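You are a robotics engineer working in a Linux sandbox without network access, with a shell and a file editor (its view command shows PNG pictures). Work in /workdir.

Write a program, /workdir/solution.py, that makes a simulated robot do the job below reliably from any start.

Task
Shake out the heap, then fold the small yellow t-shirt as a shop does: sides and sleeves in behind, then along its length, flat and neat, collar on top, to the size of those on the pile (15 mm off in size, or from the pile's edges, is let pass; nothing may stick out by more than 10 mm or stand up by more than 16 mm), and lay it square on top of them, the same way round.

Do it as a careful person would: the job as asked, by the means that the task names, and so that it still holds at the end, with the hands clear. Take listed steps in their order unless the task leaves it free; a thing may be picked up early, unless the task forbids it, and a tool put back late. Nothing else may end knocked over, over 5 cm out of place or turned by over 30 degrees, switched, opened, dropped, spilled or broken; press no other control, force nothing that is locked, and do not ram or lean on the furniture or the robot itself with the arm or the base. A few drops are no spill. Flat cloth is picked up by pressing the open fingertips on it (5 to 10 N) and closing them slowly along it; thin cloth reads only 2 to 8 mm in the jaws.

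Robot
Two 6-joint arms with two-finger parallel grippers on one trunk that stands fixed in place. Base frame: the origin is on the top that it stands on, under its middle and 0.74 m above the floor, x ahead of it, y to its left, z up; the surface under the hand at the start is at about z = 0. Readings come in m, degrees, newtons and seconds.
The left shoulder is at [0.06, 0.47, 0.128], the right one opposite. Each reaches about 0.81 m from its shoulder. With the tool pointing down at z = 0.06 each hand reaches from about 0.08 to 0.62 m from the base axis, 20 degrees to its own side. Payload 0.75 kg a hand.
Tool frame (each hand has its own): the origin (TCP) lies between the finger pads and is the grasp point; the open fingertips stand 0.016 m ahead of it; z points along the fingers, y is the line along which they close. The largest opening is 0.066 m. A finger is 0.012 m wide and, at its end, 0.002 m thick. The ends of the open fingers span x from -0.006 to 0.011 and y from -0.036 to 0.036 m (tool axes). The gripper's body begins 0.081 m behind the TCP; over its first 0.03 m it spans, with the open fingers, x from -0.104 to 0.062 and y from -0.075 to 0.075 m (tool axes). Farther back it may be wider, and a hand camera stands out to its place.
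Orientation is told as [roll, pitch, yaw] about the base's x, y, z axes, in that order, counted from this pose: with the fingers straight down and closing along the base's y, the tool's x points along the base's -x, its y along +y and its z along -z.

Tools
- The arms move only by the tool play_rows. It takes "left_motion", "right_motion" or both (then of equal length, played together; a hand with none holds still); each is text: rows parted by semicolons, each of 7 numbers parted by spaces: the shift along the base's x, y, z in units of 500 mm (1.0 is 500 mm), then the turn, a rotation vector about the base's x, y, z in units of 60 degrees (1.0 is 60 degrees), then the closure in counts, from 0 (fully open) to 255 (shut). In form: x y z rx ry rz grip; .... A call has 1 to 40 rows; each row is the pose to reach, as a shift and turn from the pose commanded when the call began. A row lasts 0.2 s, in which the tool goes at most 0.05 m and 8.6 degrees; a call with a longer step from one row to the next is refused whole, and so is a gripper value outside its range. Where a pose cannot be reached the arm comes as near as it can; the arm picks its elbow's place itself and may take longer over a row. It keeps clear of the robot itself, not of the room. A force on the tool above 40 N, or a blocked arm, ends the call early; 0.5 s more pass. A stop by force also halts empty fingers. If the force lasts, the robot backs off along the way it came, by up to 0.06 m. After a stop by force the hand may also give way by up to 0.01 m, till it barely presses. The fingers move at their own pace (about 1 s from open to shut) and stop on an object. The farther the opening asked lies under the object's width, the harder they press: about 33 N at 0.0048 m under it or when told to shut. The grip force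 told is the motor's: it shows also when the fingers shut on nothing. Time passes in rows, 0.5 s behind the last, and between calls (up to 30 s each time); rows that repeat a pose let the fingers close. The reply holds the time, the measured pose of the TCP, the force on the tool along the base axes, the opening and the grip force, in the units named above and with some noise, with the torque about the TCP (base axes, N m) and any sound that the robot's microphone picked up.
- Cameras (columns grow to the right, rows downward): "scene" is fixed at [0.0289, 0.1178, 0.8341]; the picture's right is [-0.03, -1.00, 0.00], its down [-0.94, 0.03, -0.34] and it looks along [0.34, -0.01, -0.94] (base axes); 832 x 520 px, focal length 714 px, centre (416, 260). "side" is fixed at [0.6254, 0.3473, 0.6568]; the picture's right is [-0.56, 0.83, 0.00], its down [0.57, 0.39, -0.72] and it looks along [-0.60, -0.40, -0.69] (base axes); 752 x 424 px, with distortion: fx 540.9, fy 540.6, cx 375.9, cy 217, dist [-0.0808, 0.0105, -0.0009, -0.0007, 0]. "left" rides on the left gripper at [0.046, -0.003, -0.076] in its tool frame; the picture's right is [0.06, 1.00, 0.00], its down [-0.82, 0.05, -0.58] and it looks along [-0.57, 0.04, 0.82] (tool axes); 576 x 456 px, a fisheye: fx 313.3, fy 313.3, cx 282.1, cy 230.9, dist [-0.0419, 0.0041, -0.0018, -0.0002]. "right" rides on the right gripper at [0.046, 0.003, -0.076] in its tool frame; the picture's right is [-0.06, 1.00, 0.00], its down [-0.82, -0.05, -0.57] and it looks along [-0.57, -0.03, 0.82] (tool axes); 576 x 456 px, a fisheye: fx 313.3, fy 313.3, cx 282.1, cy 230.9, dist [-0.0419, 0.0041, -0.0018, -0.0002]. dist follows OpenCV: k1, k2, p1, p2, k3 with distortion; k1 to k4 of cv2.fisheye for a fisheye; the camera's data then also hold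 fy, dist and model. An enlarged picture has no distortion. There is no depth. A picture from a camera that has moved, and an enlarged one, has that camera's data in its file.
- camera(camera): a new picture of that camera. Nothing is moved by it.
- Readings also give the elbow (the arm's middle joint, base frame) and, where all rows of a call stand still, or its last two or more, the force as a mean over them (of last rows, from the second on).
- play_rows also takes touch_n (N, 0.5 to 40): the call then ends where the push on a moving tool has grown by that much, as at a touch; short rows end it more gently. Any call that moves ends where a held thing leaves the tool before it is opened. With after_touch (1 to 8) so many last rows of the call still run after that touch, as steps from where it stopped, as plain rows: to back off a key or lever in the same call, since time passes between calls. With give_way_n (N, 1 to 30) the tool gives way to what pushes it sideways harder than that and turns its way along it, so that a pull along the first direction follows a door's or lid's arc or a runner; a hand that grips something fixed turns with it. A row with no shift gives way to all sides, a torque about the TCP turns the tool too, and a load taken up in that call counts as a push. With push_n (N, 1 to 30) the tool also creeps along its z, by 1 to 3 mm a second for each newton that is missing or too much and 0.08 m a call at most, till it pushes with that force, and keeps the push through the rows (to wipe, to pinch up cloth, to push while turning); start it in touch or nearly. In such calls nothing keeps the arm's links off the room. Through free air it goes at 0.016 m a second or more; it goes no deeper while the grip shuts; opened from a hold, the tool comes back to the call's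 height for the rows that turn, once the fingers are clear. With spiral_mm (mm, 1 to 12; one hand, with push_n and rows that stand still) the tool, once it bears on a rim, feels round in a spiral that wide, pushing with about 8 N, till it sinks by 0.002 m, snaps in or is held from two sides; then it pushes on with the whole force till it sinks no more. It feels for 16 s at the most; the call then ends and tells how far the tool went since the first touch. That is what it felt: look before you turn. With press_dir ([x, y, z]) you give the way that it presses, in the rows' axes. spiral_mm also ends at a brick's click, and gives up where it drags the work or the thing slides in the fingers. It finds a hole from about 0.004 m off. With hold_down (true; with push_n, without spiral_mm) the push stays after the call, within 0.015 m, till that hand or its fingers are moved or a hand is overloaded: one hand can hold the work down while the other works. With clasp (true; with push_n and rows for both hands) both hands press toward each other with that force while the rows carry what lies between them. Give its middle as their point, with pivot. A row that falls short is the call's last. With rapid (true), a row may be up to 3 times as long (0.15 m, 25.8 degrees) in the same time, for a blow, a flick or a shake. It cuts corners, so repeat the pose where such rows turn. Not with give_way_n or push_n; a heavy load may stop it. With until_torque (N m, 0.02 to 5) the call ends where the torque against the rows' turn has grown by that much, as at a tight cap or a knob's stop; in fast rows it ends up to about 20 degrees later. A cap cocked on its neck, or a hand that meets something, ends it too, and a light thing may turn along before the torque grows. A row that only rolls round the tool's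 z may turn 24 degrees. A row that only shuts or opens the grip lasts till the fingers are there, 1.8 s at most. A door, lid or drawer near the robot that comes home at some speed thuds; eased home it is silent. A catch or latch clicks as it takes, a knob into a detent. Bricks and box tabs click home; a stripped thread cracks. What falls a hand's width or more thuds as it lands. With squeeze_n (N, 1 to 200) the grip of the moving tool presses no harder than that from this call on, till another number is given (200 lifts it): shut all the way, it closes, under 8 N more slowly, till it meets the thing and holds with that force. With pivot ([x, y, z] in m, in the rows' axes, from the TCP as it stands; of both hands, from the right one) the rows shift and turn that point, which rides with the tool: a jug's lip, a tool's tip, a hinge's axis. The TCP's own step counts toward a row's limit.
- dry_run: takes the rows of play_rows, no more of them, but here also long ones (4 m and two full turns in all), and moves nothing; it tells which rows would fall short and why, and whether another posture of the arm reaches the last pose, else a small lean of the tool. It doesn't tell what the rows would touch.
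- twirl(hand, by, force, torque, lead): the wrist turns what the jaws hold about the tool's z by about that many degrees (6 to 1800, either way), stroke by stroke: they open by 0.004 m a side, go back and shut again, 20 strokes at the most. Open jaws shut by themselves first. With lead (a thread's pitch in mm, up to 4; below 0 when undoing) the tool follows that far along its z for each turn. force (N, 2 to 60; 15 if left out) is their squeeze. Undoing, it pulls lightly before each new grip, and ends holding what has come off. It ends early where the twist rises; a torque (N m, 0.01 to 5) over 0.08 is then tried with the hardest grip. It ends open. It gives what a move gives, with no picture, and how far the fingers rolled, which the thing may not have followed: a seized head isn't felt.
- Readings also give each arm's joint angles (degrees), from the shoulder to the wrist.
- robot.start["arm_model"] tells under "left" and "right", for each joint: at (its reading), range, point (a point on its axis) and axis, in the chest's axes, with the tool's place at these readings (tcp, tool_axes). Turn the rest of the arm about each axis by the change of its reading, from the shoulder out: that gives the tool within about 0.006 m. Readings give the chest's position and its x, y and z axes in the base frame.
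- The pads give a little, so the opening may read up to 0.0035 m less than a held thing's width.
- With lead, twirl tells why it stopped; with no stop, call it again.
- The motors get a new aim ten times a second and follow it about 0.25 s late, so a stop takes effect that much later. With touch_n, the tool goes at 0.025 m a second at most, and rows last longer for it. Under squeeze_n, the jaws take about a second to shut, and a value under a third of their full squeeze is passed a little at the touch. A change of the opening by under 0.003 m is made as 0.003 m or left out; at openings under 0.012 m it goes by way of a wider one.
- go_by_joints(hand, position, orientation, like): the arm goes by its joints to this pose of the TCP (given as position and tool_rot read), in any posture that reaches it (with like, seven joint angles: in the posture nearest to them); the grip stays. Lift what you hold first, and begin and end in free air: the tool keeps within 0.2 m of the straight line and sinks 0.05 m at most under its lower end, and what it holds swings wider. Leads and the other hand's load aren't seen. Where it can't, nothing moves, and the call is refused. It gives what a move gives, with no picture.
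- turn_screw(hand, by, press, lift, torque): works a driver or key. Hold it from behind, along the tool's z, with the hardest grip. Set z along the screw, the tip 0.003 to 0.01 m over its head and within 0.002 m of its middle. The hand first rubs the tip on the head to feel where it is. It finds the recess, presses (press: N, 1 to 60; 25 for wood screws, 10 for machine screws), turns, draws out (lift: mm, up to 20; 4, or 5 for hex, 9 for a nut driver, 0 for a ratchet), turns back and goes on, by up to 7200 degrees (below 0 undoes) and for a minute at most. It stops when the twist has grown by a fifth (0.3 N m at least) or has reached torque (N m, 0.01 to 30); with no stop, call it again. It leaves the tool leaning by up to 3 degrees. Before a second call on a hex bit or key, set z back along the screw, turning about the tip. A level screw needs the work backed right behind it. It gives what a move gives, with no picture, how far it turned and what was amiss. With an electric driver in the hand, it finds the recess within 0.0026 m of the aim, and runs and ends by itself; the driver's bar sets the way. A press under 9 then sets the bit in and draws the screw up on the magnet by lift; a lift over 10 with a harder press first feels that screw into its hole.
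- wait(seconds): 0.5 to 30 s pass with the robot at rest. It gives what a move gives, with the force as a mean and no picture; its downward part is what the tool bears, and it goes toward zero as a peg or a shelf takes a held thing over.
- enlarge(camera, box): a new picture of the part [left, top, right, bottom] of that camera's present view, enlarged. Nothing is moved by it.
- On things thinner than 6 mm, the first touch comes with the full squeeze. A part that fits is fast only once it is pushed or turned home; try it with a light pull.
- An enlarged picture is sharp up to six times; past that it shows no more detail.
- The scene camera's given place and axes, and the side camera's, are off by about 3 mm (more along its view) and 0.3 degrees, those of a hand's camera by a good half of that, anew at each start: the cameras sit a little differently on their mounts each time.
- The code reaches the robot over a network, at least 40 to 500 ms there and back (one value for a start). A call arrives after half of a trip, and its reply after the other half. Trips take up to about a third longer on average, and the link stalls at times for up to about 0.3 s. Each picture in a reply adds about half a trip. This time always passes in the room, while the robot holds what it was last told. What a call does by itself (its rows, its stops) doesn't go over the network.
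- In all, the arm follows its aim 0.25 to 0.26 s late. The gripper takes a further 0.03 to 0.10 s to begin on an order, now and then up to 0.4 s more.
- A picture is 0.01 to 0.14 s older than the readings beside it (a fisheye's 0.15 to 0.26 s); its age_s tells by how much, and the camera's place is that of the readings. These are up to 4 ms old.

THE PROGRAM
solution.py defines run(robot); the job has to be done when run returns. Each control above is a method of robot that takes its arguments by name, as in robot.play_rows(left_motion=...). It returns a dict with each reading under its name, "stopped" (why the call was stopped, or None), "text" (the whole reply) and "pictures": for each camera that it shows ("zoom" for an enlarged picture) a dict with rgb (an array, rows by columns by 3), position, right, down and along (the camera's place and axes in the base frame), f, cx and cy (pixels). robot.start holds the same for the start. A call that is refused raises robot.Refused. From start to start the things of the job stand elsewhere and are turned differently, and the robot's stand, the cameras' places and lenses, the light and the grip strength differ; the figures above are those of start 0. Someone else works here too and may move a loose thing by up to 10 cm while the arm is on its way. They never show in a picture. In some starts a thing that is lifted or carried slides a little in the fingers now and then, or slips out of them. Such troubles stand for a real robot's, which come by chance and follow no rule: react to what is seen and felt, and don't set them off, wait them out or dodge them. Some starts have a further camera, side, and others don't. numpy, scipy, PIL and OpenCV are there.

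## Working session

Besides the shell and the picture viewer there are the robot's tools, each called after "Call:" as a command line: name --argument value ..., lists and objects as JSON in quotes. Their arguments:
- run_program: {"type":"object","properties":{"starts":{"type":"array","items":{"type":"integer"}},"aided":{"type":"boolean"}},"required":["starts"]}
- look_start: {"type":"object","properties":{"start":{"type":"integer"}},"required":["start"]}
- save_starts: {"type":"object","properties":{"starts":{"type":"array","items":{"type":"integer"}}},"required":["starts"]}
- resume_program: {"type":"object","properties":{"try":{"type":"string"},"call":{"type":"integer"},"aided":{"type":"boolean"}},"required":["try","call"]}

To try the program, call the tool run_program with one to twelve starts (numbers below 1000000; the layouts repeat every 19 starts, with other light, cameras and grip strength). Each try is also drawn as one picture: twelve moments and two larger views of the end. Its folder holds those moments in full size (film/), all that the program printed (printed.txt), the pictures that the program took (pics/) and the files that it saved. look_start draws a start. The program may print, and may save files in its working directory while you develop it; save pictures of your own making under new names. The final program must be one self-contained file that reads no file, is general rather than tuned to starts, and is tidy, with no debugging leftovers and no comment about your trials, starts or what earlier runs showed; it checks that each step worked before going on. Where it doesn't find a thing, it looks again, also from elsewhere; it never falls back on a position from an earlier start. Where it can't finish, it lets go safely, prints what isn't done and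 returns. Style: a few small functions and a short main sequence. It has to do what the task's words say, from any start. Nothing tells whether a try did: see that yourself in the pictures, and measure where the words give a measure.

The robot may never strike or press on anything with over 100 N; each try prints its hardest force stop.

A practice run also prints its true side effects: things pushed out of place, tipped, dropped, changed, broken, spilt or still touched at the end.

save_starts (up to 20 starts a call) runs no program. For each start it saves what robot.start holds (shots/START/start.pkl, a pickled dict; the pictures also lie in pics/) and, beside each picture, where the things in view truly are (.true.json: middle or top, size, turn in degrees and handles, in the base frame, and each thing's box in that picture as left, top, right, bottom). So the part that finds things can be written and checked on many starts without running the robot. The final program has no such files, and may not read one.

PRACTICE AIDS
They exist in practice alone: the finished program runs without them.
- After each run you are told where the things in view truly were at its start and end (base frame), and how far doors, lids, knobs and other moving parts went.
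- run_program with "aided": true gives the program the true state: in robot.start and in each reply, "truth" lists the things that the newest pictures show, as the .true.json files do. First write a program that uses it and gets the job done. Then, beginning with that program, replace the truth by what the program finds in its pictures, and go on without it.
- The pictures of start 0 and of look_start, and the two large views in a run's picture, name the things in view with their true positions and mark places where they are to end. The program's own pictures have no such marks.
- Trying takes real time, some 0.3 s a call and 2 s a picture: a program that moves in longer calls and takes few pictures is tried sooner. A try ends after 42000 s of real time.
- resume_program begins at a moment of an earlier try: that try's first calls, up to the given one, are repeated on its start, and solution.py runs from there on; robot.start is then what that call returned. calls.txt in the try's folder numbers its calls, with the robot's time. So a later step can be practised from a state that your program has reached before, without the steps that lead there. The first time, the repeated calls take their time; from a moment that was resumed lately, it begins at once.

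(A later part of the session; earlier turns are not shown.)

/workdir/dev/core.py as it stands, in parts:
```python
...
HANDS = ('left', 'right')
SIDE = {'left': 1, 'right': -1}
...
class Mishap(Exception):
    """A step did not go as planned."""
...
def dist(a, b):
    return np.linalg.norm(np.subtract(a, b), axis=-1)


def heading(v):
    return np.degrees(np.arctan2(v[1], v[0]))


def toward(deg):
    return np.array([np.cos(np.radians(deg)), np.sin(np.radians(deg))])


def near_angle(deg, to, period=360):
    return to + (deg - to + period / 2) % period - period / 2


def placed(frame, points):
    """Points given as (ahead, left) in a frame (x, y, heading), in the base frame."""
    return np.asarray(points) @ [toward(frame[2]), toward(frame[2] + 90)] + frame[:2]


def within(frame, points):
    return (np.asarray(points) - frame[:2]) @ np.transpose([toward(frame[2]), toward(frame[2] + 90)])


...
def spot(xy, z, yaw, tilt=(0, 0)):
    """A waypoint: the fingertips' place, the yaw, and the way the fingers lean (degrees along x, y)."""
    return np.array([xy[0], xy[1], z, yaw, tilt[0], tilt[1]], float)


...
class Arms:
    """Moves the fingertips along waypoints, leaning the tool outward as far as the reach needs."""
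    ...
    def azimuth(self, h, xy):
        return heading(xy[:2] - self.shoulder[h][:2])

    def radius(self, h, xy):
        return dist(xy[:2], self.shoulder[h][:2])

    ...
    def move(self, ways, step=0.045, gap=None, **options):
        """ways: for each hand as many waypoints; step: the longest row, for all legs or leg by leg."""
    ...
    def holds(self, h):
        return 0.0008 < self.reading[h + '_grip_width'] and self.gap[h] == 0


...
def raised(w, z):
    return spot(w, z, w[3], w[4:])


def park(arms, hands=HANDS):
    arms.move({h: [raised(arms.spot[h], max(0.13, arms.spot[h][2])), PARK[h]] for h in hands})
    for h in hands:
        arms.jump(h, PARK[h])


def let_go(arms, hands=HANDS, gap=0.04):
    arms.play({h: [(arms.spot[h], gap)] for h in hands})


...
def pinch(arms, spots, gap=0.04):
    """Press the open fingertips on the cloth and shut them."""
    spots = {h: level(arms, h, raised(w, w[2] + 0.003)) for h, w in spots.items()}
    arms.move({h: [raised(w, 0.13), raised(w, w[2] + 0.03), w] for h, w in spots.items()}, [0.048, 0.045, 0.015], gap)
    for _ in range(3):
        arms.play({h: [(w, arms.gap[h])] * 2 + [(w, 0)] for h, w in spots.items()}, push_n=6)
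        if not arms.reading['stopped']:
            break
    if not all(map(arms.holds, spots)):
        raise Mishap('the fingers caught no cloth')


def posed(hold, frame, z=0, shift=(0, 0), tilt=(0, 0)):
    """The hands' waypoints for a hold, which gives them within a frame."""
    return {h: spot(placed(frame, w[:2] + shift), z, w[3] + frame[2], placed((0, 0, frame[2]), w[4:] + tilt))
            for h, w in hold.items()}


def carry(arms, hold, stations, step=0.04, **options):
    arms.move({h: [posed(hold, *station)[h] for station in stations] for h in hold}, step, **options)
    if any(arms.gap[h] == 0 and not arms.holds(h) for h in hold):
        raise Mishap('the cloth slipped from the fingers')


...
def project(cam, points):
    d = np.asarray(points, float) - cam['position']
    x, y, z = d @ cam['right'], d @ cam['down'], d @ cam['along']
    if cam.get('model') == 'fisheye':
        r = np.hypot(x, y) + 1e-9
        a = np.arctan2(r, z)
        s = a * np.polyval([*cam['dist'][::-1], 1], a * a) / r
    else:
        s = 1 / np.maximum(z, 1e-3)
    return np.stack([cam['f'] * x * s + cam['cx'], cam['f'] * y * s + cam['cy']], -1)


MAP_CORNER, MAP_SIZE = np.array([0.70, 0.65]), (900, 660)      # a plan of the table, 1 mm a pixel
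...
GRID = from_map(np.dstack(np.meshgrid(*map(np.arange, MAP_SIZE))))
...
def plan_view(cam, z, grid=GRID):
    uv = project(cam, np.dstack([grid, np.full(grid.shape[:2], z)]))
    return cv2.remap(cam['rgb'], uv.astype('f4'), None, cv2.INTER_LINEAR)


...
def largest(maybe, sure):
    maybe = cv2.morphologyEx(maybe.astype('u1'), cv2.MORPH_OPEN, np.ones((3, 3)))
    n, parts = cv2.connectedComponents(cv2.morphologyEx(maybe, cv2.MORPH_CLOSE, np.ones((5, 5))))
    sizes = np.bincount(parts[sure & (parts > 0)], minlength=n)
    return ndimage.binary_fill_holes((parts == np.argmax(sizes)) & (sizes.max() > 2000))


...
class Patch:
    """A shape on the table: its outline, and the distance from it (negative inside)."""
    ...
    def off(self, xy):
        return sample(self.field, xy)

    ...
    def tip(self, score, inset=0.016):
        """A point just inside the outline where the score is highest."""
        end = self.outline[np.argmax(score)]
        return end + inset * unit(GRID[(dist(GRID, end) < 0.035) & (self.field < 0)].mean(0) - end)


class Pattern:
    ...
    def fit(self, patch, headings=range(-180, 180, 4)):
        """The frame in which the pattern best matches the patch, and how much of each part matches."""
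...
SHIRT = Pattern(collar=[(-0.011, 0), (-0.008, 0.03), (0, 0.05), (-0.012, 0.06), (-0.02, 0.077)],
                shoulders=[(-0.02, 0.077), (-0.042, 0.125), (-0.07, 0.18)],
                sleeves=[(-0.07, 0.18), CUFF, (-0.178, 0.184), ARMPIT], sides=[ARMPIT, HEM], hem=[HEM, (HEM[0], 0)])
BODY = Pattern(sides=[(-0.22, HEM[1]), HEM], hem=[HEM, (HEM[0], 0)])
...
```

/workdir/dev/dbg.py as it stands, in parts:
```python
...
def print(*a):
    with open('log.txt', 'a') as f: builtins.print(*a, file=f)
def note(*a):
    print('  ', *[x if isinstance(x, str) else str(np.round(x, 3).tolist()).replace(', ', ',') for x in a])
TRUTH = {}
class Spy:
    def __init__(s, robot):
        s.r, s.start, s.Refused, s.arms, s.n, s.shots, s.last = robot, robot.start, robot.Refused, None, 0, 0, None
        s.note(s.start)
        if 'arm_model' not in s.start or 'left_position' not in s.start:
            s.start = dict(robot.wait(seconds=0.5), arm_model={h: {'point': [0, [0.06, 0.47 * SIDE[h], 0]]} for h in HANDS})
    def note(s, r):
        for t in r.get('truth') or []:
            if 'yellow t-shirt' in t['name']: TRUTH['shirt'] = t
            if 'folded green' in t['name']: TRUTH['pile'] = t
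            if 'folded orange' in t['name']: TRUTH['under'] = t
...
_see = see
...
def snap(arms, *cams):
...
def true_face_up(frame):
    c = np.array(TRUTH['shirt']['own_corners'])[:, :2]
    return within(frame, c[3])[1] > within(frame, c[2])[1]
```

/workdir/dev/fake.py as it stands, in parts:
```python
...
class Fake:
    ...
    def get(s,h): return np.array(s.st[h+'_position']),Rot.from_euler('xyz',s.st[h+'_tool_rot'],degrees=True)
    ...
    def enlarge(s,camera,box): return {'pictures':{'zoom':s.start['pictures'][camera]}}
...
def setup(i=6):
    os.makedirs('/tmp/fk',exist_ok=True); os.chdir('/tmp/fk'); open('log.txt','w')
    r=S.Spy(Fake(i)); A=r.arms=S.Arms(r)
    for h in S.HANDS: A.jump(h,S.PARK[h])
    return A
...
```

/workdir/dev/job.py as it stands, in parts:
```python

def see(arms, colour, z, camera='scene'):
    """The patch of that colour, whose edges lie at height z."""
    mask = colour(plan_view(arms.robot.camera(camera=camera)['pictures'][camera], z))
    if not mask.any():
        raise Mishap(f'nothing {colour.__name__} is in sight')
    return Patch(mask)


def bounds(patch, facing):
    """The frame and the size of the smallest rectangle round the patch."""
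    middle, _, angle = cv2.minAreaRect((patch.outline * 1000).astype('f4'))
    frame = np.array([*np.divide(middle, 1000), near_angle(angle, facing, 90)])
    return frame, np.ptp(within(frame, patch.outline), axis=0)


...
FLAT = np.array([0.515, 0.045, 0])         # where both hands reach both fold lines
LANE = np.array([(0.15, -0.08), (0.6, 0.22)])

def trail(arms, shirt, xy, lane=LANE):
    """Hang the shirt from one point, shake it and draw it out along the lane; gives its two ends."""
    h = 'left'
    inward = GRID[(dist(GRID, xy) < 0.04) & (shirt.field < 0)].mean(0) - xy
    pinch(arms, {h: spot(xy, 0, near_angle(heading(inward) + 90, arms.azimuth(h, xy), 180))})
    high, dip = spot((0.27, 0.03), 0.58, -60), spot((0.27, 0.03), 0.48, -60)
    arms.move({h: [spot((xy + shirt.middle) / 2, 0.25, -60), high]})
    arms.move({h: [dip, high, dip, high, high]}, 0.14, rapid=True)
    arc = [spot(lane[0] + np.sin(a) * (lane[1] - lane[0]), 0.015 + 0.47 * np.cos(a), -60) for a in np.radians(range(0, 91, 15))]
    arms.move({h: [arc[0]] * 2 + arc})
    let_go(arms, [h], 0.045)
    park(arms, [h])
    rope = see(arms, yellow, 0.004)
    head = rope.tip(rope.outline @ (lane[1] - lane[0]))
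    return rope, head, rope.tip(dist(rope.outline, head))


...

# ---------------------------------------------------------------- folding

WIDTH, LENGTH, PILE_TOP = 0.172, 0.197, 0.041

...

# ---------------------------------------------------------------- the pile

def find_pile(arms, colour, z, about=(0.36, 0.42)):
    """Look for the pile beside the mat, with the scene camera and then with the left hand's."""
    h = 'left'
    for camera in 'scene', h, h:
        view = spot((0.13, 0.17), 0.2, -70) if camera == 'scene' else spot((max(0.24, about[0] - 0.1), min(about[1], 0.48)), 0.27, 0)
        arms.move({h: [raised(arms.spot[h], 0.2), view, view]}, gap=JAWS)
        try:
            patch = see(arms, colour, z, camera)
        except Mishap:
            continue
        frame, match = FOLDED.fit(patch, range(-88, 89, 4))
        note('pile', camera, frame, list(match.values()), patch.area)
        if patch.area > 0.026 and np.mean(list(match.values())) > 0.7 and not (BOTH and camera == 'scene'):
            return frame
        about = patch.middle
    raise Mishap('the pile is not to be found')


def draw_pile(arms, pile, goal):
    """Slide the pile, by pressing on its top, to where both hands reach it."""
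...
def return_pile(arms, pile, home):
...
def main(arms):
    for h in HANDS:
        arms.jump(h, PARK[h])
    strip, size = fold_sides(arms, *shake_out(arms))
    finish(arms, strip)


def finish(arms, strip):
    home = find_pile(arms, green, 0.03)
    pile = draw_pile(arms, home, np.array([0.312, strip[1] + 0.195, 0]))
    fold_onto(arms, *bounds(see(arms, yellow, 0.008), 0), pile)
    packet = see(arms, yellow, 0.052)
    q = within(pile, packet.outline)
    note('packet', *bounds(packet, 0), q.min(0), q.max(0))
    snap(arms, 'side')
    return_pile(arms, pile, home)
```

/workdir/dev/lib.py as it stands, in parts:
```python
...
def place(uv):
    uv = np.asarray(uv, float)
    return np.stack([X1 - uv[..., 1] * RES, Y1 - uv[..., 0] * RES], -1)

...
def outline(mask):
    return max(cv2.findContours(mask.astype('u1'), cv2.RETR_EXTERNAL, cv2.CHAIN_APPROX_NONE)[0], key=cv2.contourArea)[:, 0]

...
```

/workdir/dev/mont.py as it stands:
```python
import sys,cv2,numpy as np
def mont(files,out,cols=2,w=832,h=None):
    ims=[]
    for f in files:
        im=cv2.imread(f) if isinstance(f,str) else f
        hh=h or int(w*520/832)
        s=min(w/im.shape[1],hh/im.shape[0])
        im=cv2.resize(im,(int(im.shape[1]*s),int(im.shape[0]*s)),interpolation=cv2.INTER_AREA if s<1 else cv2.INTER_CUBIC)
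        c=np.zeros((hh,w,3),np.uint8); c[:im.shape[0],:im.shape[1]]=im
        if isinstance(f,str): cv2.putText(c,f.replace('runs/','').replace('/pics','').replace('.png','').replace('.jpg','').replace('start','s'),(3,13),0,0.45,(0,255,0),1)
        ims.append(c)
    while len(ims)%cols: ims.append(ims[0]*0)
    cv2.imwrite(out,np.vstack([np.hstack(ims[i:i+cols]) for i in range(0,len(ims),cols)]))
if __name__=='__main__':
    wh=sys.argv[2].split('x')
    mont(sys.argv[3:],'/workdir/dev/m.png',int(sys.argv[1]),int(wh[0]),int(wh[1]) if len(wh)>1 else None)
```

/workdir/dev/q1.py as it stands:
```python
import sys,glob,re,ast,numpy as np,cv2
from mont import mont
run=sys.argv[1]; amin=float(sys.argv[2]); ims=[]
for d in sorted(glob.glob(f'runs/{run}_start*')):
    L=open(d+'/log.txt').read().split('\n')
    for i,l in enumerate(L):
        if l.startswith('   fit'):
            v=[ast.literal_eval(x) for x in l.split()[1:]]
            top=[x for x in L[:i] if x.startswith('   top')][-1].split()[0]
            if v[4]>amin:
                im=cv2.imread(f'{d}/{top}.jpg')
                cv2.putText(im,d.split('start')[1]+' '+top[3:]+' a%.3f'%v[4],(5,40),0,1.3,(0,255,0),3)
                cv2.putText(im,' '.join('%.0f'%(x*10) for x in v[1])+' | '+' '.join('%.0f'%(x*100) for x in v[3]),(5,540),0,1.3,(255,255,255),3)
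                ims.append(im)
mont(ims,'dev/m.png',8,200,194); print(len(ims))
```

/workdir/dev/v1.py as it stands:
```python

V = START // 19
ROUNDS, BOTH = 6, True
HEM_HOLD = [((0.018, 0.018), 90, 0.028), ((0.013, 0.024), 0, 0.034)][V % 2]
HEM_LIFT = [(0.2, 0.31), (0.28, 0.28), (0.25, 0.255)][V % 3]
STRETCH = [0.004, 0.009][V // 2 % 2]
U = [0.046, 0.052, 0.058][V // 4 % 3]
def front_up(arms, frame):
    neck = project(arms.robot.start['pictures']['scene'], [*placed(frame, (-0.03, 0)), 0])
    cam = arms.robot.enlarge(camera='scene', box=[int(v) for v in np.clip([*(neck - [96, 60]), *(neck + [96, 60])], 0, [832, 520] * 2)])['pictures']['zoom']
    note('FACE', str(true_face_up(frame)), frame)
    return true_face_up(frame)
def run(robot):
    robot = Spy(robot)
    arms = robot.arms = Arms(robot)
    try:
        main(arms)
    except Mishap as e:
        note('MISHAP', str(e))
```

View /workdir/dev/m.png

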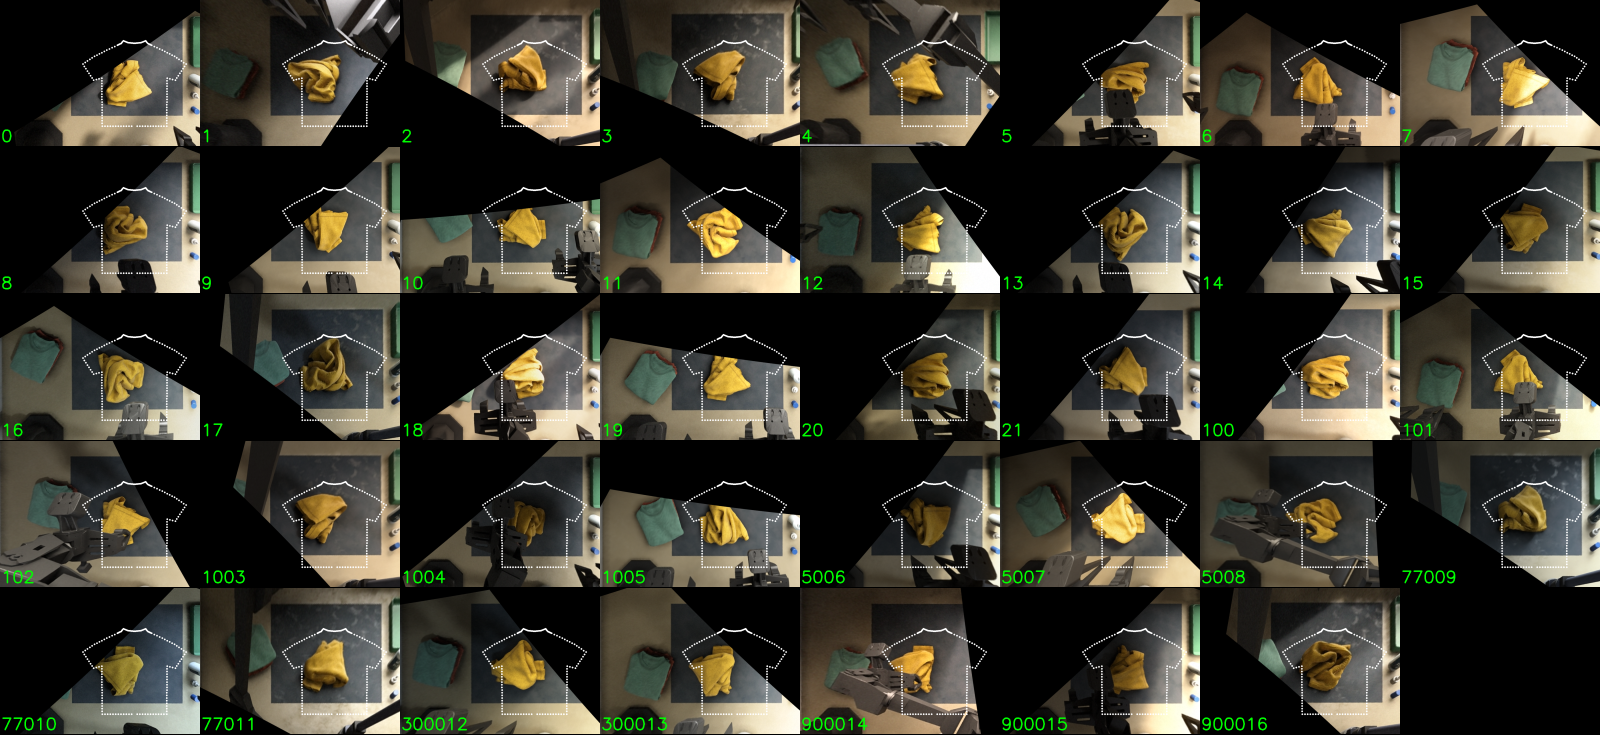

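```bash
cd /workdir; cp dev/job.py dev/job_013.py; cp dev/core.py dev/core_013.py
python3 - <<'EOF'
import re
c=open('dev/core.py').read()
c=c.replace("""        return 0.0008 < self.reading[h + '_grip_width'] and self.gap[h] == 0
""","""        return 0.0004 < self.reading[h + '_grip_width'] and self.gap[h] == 0

    def lag(self, h):
        return np.r_[self.pose[h][0] - self.reading[h + '_position'], 0, 0, 0]
""")
c=c.replace("""def carry(arms, hold, stations, step=0.04, **options):
    arms.move({h: [posed(hold, *station)[h] for station in stations] for h in hold}, step, **options)
""","""def carry(arms, hold, stations, step=0.04, trim=False, **options):
    \"\"\"Move a hold through stations; trim makes up for how far the hands now trail their command.\"\"\"
    arms.move({h: [posed(hold, *station)[h] + trim * arms.lag(h) for station in stations] for h in hold}, step, **options)
""")
c=c.replace("""        s = 1 / np.maximum(z, 1e-3)
""","""        s = 1 / np.maximum(z, 1e-3)
        if cam.get('model') == 'radial':
            s = s * np.polyval([*cam['dist'][1::-1], 1], (x * x + y * y) * s * s)
""")
c=c.replace("""[0.048, 0.045, 0.015], gap)
    for _ in range(3):""","""[0.048, 0.045, 0.015], gap)
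    touch_pictures(arms, spots)
    for _ in range(3):""")
open('dev/core.py','w').write(c)
j=open('dev/job.py').read()
a=j.index('def see('); b=j.index('def bounds')
j=j[:a]+'''def see(arms, colour, z, cameras=('side', 'scene')):
    """The patch of that colour, whose edges lie at height z; a later camera overrules an earlier one."""
    mask = False
    for camera in cameras:
        if camera != 'side' or camera in arms.robot.start['pictures']:
            plan = plan_view(arms.robot.camera(camera=camera)['pictures'][camera], z)
            mask = np.where(ndimage.binary_erosion(ndimage.binary_fill_holes(plan.any(-1)), iterations=3), colour(plan), mask)
    mask = largest(mask, mask)
    if not mask.any():
        raise Mishap(f'nothing {colour.__name__} is in sight')
    return Patch(mask)


'''+j[b:]
a=j.index('def trail('); b=j.index('# ---------------------------------------------------------------- folding')
j=j[:a]+'''def trail(arms, shirt, xy):
    """Hang the shirt from one point, shake it and draw it out; gives the end still held and the loose end."""
    h = 'left'
    high, dip, first = spot((0.27, 0.03), 0.58, -60), spot((0.27, 0.03), 0.48, -60), spot(LANE[0], 0.48, -60)
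    for tries_left in 2, 1, 0:
        inward = GRID[(dist(GRID, xy) < 0.04) & (shirt.field < 0)].mean(0) - xy
        pinch(arms, {h: spot(xy, 0, near_angle(heading(inward) + 90, arms.azimuth(h, xy), 180))})
        arms.move({h: [spot((xy + shirt.middle) / 2, 0.25, -60), high]})
        arms.move({h: [dip, high, dip, high, high]}, 0.14, rapid=True)
        arms.move({h: [raised(first, 0.5), first, first, spot((0.1, 0.9) @ LANE, 0.06, -60), spot(LANE[1], 0.02, -60)]},
                  [0.04, 0.04, 0.04, 0.028, 0.014])
        if not arms.holds(h):
            raise Mishap('the cloth slipped from the fingers')
        shirt = see(arms, yellow, 0.004)
        xy = shirt.tip(dist(shirt.outline, LANE[1]))
        note('rope', dist(xy, LANE[1]))
        if dist(xy, LANE[1]) > 0.33 or not tries_left:
            return LANE[1], xy
        let_go(arms, [h], 0.045)
        arms.move({h: [spot(LANE[1], 0.13, -60)]})


def spread(arms, left, right):
    """Take the shirt by two points, shake it out between the hands and lay it down away from the robot."""
    yaw = {h: 0 if arms.holds(h) else -90 * SIDE[h] for h in HANDS}
    def hold(span):
        return {h: spot((0, SIDE[h] * span / 2), 0, yaw[h]) for h in HANDS}
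    start, above = np.array([*(left + right) / 2, near_angle(heading(left - right) - 90, 0)]), np.array([0.3, 0.06, 0])
    pinch(arms, {h: w for h, w in posed(hold(dist(left, right)), start).items() if not arms.holds(h)})
    carry(arms, hold(min(dist(left, right), 0.415)), [((start + above) / 2, 0.2)], 0.045)
    wide = hold(min(dist(left, right) + 0.03, 0.415))
    carry(arms, wide, [(above, 0.44)], 0.045)
    carry(arms, wide, [(above, 0.38, (0.07, 0)), (above, 0.45)] * 2 + [(above, 0.44)], 0.14, rapid=True)
    carry(arms, wide, [(above, z, (-0.15, 0)) for z in (0.4, 0.36, 0.33)] + [(above, 0.012, (0.24, 0))], [0.035] * 3 + [0.03])
    let_go(arms)
    park(arms)


def lift_hem(arms, frame, corners, z):
    """Raise the hem so that the collar falls out, and draw the shirt back to the folding place."""
    hold = {h: spot(corners[h], 0, -90 * SIDE[h]) for h in HANDS}
    pinch(arms, posed(hold, frame), 0.028)
    carry(arms, hold, [(FLAT, 0.16, (0.21, 0)), (FLAT, 0.27, (0.28, 0)), (FLAT, 0.32, (0.37, 0)), (FLAT, z, (0.36, 0))])
    snap(arms, 'side')
    carry(arms, hold, [(FLAT, 0.2, (0.195, 0)), (FLAT, 0.05, (0.065, 0), (15, 0)), (FLAT, 0.008, (0.024, 0), (15, 0))], [0.04, 0.04, 0.025])
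    let_go(arms, gap=0.025)
    carry(arms, hold, [(FLAT, 0.02, (-0.008, 0), (5, 0))], 0.015)
    park(arms)


def shake_out(arms):
    """Work until the shirt lies flat, front up, in the folding place; gives its shape and frame."""
    lifts = 0
    for _ in range(ROUNDS):
        shirt = see(arms, yellow, 0.004)
        (frame, match), (body, square) = SHIRT.fit(shirt), BODY.fit(shirt, range(-24, 25, 4))
        note('fit', frame, list(match.values()), body, list(square.values()), shirt.area)
        flat = min(match['collar'], match['shoulders']) > 0.7 and min(match['sides'], match['hem']) > 0.8
        face_down = flat and not front_up(arms, frame)
        if flat and not face_down and dist(frame[:2], FLAT[:2]) < 0.035 and abs(frame[2]) < 8:
            return shirt, frame
        if arms.reading['time_s'] > LIMIT: break
        seen = within(body, shirt.outline)
        hem = {h: seen[np.argmax(seen @ [-1, SIDE[h]] - (seen[:, 0] > -0.3))] + (0.018, -0.018 * SIDE[h]) for h in HANDS}
        cuffs = [shirt.tip(shirt.outline @ toward(frame[2] - 75 * SIDE[h])) for h in HANDS]
        try:
            if face_down or square['sides'] > 0.75 and square['hem'] > 0.7 and shirt.area > 0.066:
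                if not face_down and lifts < 2:
                    lifts += 1
                    lift_hem(arms, body, hem, 0.26 + 0.06 * lifts)
                    continue
                spread(arms, *trail(arms, shirt, placed(body, hem['right' if face_down else 'left'])))
            elif (match['collar'] + match['shoulders'] > 1.4 and abs(frame[2]) > 105 and shirt.area > 0.055
                  and dist(*cuffs) > 0.31 and all(arms.radius(h, xy) < 0.65 for h, xy in zip(HANDS, cuffs))):
                spread(arms, *cuffs)
            else:
                far = np.maximum(0, dist(shirt.outline, arms.shoulder['left'][:2]) - 0.6)
                spread(arms, *trail(arms, shirt, shirt.tip(dist(shirt.outline, shirt.outline.mean(0) + [0.1 * bool(_), 0]) - 3 * far, 0.013)))
        except Mishap as trouble:
            note('MISHAP', str(trouble))
            let_go(arms, gap=0.05)
            park(arms)
        lifts = 0
    raise Mishap('the shirt would not lie flat')


'''+j[b:]
a=j.index('WIDTH, LENGTH'); b=j.index('# ---------------------------------------------------------------- the pile')
j=j[:a]+'''LENGTH, PILE_TOP = 0.205, 0.041


def fold_side(arms, shirt, frame, goal, s):
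    """Lift the shirt along a fold line, so that the side and sleeve hang, and lay it down over them."""
    line = np.arange(-0.45, 0.03, 0.001)
    line = line[shirt.off(placed(frame, np.c_[line, 0 * line + s * FOLD[0]])) < 0]
    def hold(stretch):
        return {h: spot((a, s * b), 0, 0)
                for h, a, b in zip(HANDS[::s], (line[-1] - 0.022 + stretch, line[0] + 0.02 - stretch), FOLD)}
    def station(where, z, inward, tilt=0):
        return where, z, (0, -s * inward), (0, -s * tilt)
    pinch(arms, posed(hold(0), frame), 0.034)
    carry(arms, hold(0.004), [station(frame, 0.08, 0.055), station(goal, 0.16, 0.12)] + [station(goal, 0.176, 0.15)] * 2, 0.03)
    snap(arms, 'side')
    carry(arms, hold(0.004), [station(goal, 0.128, 0.122), station(goal, 0.05, 0.06, 10), station(goal, 0.008, 0.015, 15)], 0.02)
    let_go(arms, gap=0.022)
    carry(arms, hold(0.004), [station(goal, 0.016, -0.02, 15)], 0.015)
    park(arms)
    return see(arms, yellow, 0.008)


def fold_sides(arms, shirt, frame):
    goal = np.array([FLAT[0], 0, 0])
    shirt = fold_side(arms, shirt, np.array([*placed(frame, (0, 0.003)), frame[2]]), goal, -1)
    edge = within(goal, shirt.outline)
    slope, offset = np.polyfit(*edge[(abs(edge[:, 0] + 0.21) < 0.15) & (edge[:, 1] < -0.03)].T, 1)
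    frame = np.array([*placed(goal, (0, offset + FOLD[0] + 0.003)), np.degrees(slope + (FOLD[0] - FOLD[1]) / 0.33)])
    note('edge', frame)
    shirt = fold_side(arms, shirt, frame, frame, 1)
    strip, size = bounds(shirt, 0)
    note('strip', strip, size); profile(shirt, strip, (0.15, 0.08, 0, -0.08, -0.17))
    if abs(size[1] - 0.175) > 0.04 or size[0] < 0.36:
        raise Mishap('the sides are not folded in evenly')
    return strip, size


def fold_onto(arms, strip, size, pile):
    """Hang the strip from its middle and lay it on the pile, the hem half underneath."""
    def hold(half, lean=1):
        return {'left': spot((0, half), 0, -90, (0, -18 * lean)), 'right': spot((0, -half), 0, 90, (0, 42 * lean))}
    def station(ahead, z, tilt=0):
        return pile, PILE_TOP + z, (ahead, 0), (tilt, 0)
    crease, taut = np.array([*placed(strip, (size[0] / 2 - LENGTH, 0)), strip[2]]), hold(U + 0.002)
    pinch(arms, posed(hold(U), crease))
    carry(arms, taut, [(crease, 0.285), station(0.135, 0.25), station(0.112, 0.225)])
    snap(arms, 'side')
    carry(arms, taut, [station(0.105, 0.185), station(0.058, 0.157), station(-0.011, 0.1, 5)], 0.022, trim=True)
    snap(arms, 'side')
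    carry(arms, taut, [station(-0.056, 0.045, 10), station(-0.078, 0.015, 15)], 0.022, trim=True)
    snap(arms, 'side')
    let_go(arms, gap=0.022)
    carry(arms, taut, [station(-0.115, 0.028, 15)], 0.015, trim=True)
    carry(arms, hold(0.07, 0.6), [station(-0.115, 0.09, 5)])
    carry(arms, hold(0.12, 0), [station(-0.09, 0.14)])
    park(arms)


'''+j[b:]
j=j.replace("""    for camera in 'scene', h, h:
        view = spot((0.13, 0.17), 0.2, -70) if camera == 'scene' else""","""    for cameras in ['side', 'scene'], [h], [h]:
        view = spot((0.13, 0.17), 0.2, -70) if 'scene' in cameras else""")
j=j.replace("see(arms, colour, z, camera)\n","see(arms, colour, z, cameras)\n").replace("note('pile', camera,","note('pile', cameras[-1],").replace(" and not (BOTH and camera == 'scene')","")
a=j.index('def finish')
j=j[:a]+'''def finish(arms, strip):
    home = find_pile(arms, green, 0.03)
    pile = draw_pile(arms, home, np.array([0.33, strip[1] + 0.19, 0]))
    fold_onto(arms, *bounds(see(arms, yellow, 0.008), 0), pile)
    inspect(arms, pile)
    return_pile(arms, pile, home)
    see(arms, yellow, 0.052)
'''
open('dev/job.py','w').write(j)
d=open('dev/dbg.py').read()
d=d.replace("def see(arms, colour, z, camera='scene'):\n    try:\n        P = None\n        P = _see(arms, colour, z, camera)","def see(arms, colour, z, cameras=('side', 'scene')):\n    camera = cameras[-1]\n    try:\n        P = None\n        P = _see(arms, colour, z, cameras)")
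d=d.replace("""arm_model={h: {'point': [0, [0.06, 0.47 * SIDE[h], 0]]} for h in HANDS})""","""arm_model={h: {'point': [0, [0.06, 0.47 * SIDE[h], 0]]} for h in HANDS})
            s.start['pictures'] = {c: robot.camera(camera=c)['pictures'][c] for c in ('scene', 'side')}""")
d+='''def touch_pictures(arms, spots):
    if traceback.extract_stack()[-3].name in ('lift_hem', 'fold_side', 'fold_onto'):
        for h in spots: arms.robot.camera(camera=h)
        note('touch', traceback.extract_stack()[-3].name, arms.robot.n)
def profile(patch, frame, aheads):
    q = within(frame, patch.outline); t = TRUTH.get('shirt')
    edges = [[f(q[abs(q[:, 0] - a) < 0.004, 1], initial=0) for f in (np.max, np.min)] for a in aheads]
    note('profile', edges, *(['neck', within(frame, t['neck'][:2]), 'own', within(frame, np.array(t['own_corners'])[:, :2])] if t else []))
def zoom(arms, c, p, w, name):
    cam = arms.robot.start['pictures'][c]; size = np.array(cam['rgb'].shape[1::-1])
    half = np.minimum(w / 2 * cam['f'] / dist(p, cam['position']), size[0] / 2) * size / size[0]
    uv = np.clip(project(cam, p), half, size - half)
    r = arms.robot.enlarge(camera=c, box=[int(v) for v in (*(uv - half), *(uv + half))])['pictures']['zoom']
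    cv2.imwrite(f'{name}_{c}{arms.robot.n:03d}.jpg', r['rgb'][:, :, ::-1])
def inspect(arms, pile):
    packet = see(arms, yellow, 0.052)
    q = within(pile, packet.outline)
    note('packet', *bounds(packet, 0), q.min(0), q.max(0)); profile(packet, pile, (0.06, 0, -0.07))
    for c in 'scene', 'side': zoom(arms, c, [*pile[:2], 0.05], 0.42, 'pack')
'''
open('dev/dbg.py','w').write(d)
open('dev/v1.py','w').write('''
V = START // 19
ROUNDS, LIMIT = 14, 400
FOLD = [(0.081, 0.081), (0.082, 0.075)][V % 2]
U = [0.046, 0.052][V // 2 % 2]
def front_up(arms, frame):
    zoom(arms, 'scene', [*placed(frame, (-0.03, 0)), 0], 0.24, 'face')
    note('FACE', str(true_face_up(frame)), frame)
    return true_face_up(frame)
def run(robot):
    robot = Spy(robot)
    arms = robot.arms = Arms(robot)
    try:
        main(arms)
    except Mishap as e:
        note('MISHAP', str(e))
''')
EOF
cat > dev/k1.py <<'EOF'
from fake import *
A=setup(2)
P=S.see(A,S.yellow,.004)
S.spread(A,S.trail(A,P,P.tip(-P.outline[:,0]))[0],np.array([.26,-.01]))
S.spread(A,S.trail(A,flat(S.FLAT),np.array([.148,-.082]))[0],np.array([.26,-.01]))
S.spread(A,np.array([.53,.26]),np.array([.28,-.03]))
S.spread(A,np.array([.28,.17]),np.array([.54,-.14]))
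f=np.array([.65,.06,2]); S.lift_hem(A,f,{'left':(-.367,.127),'right':(-.367,-.127)},.38)
g=np.array([.515,-.0,0])
S.fold_side(A,flat(S.FLAT),S.FLAT,g,-1); S.fold_side(A,flat(g),g,g,1)
pile=np.array([.33,.205,0])
S.fold_onto(A,np.array([.32,-.005,0]),np.array([.39,.175]),pile)
S.inspect(A,pile); S.profile(flat(g),g,(0,-.1))
try: S.find_pile(A,S.green,.03)
except S.Mishap: pass
try: S.draw_pile(A,np.array([.3,.45,-12]),pile)
except S.Mishap: pass
S.ROUNDS=2; S.LIMIT=1e9
try: S.shake_out(A)
except S.Mishap: pass
S.find_pile=lambda *a:0
for home in [(.339,.412,-35),(.398,.424,26),(.3,.453,-12),(.417,.479,1)]:
    S.return_pile(A,pile,np.array(home))
print(''.join(l for l in open('log.txt') if '!!' in l), A.reading['time_s'])
EOF
cat dev/core.py dev/job.py dev/dbg.py dev/v1.py > solution.py; cd dev; time python3 k1.py; grep fold_onto /tmp/fk/log.txt
```

```text
 393.7000000000001
#100 186.8s/3 fold_onto/pinch | l [310,41,3] e[0,0,0] F[0,1,0] w40.1 | r [310,-51,3] e[0,0,0] F[-1,-2,0] w40.1 
   touch fold_onto 102
#103 188.1s/3 fold_onto/pinch | l [310,41,3] e[0,0,0] F[0,1,0] w3.0 | r [310,-51,3] e[0,0,0] F[-1,-2,0] w3.0 
#104 193.4s/3 fold_onto | l [442,253,266] e[0,0,0] F[0,1,0] w3.0 | r [442,157,266] e[0,0,0] F[-1,-2,0] w3.0 
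#106 196.1s/3 fold_onto | l [319,253,141] e[0,0,0] F[0,1,0] w3.0 | r [319,157,141] e[0,0,0] F[-1,-2,0] w3.0 
#108 198.0s/3 fold_onto | l [252,253,56] e[0,0,0] F[0,1,0] w3.0 | r [252,157,56] e[0,0,0] F[-1,-2,0] w3.0 
#110 198.9s/3 fold_onto/let_go | l [252,253,56] e[0,0,0] F[0,1,0] w22.0 | r [252,157,56] e[0,0,0] F[-1,-2,0] w22.0 
#111 200.2s/3 fold_onto | l [215,253,69] e[0,0,0] F[0,1,0] w22.0 | r [215,157,69] e[0,0,0] F[-1,-2,0] w22.0 
#112 201.5s/3 fold_onto | l [215,275,131] e[0,0,0] F[0,1,0] w22.0 | r [215,135,131] e[0,0,0] F[-1,-2,0] w22.0 
#113 202.6s/3 fold_onto | l [240,325,181] e[0,0,0] F[0,1,0] w22.0 | r [240,85,181] e[0,0,0] F[-1,-2,0] w22.0 
#114 206.3s/3 fold_onto/park | l [280,470,200] e[0,0,0] F[0,1,0] w22.0 | r [200,-300,200] e[0,0,0] F[-1,-2,0] w22.0 
#115 206.3s/3 fold_onto/park/jump | l [280,470,200] e[0,0,0] F[0,1,0] w22.0 
#116 206.3s/3 fold_onto/park/jump | r [200,-300,200] e[0,0,0] F[-1,-2,0] w22.0 
real	0m7.458s
user	0m6.945s
sys	0m0.594s
```

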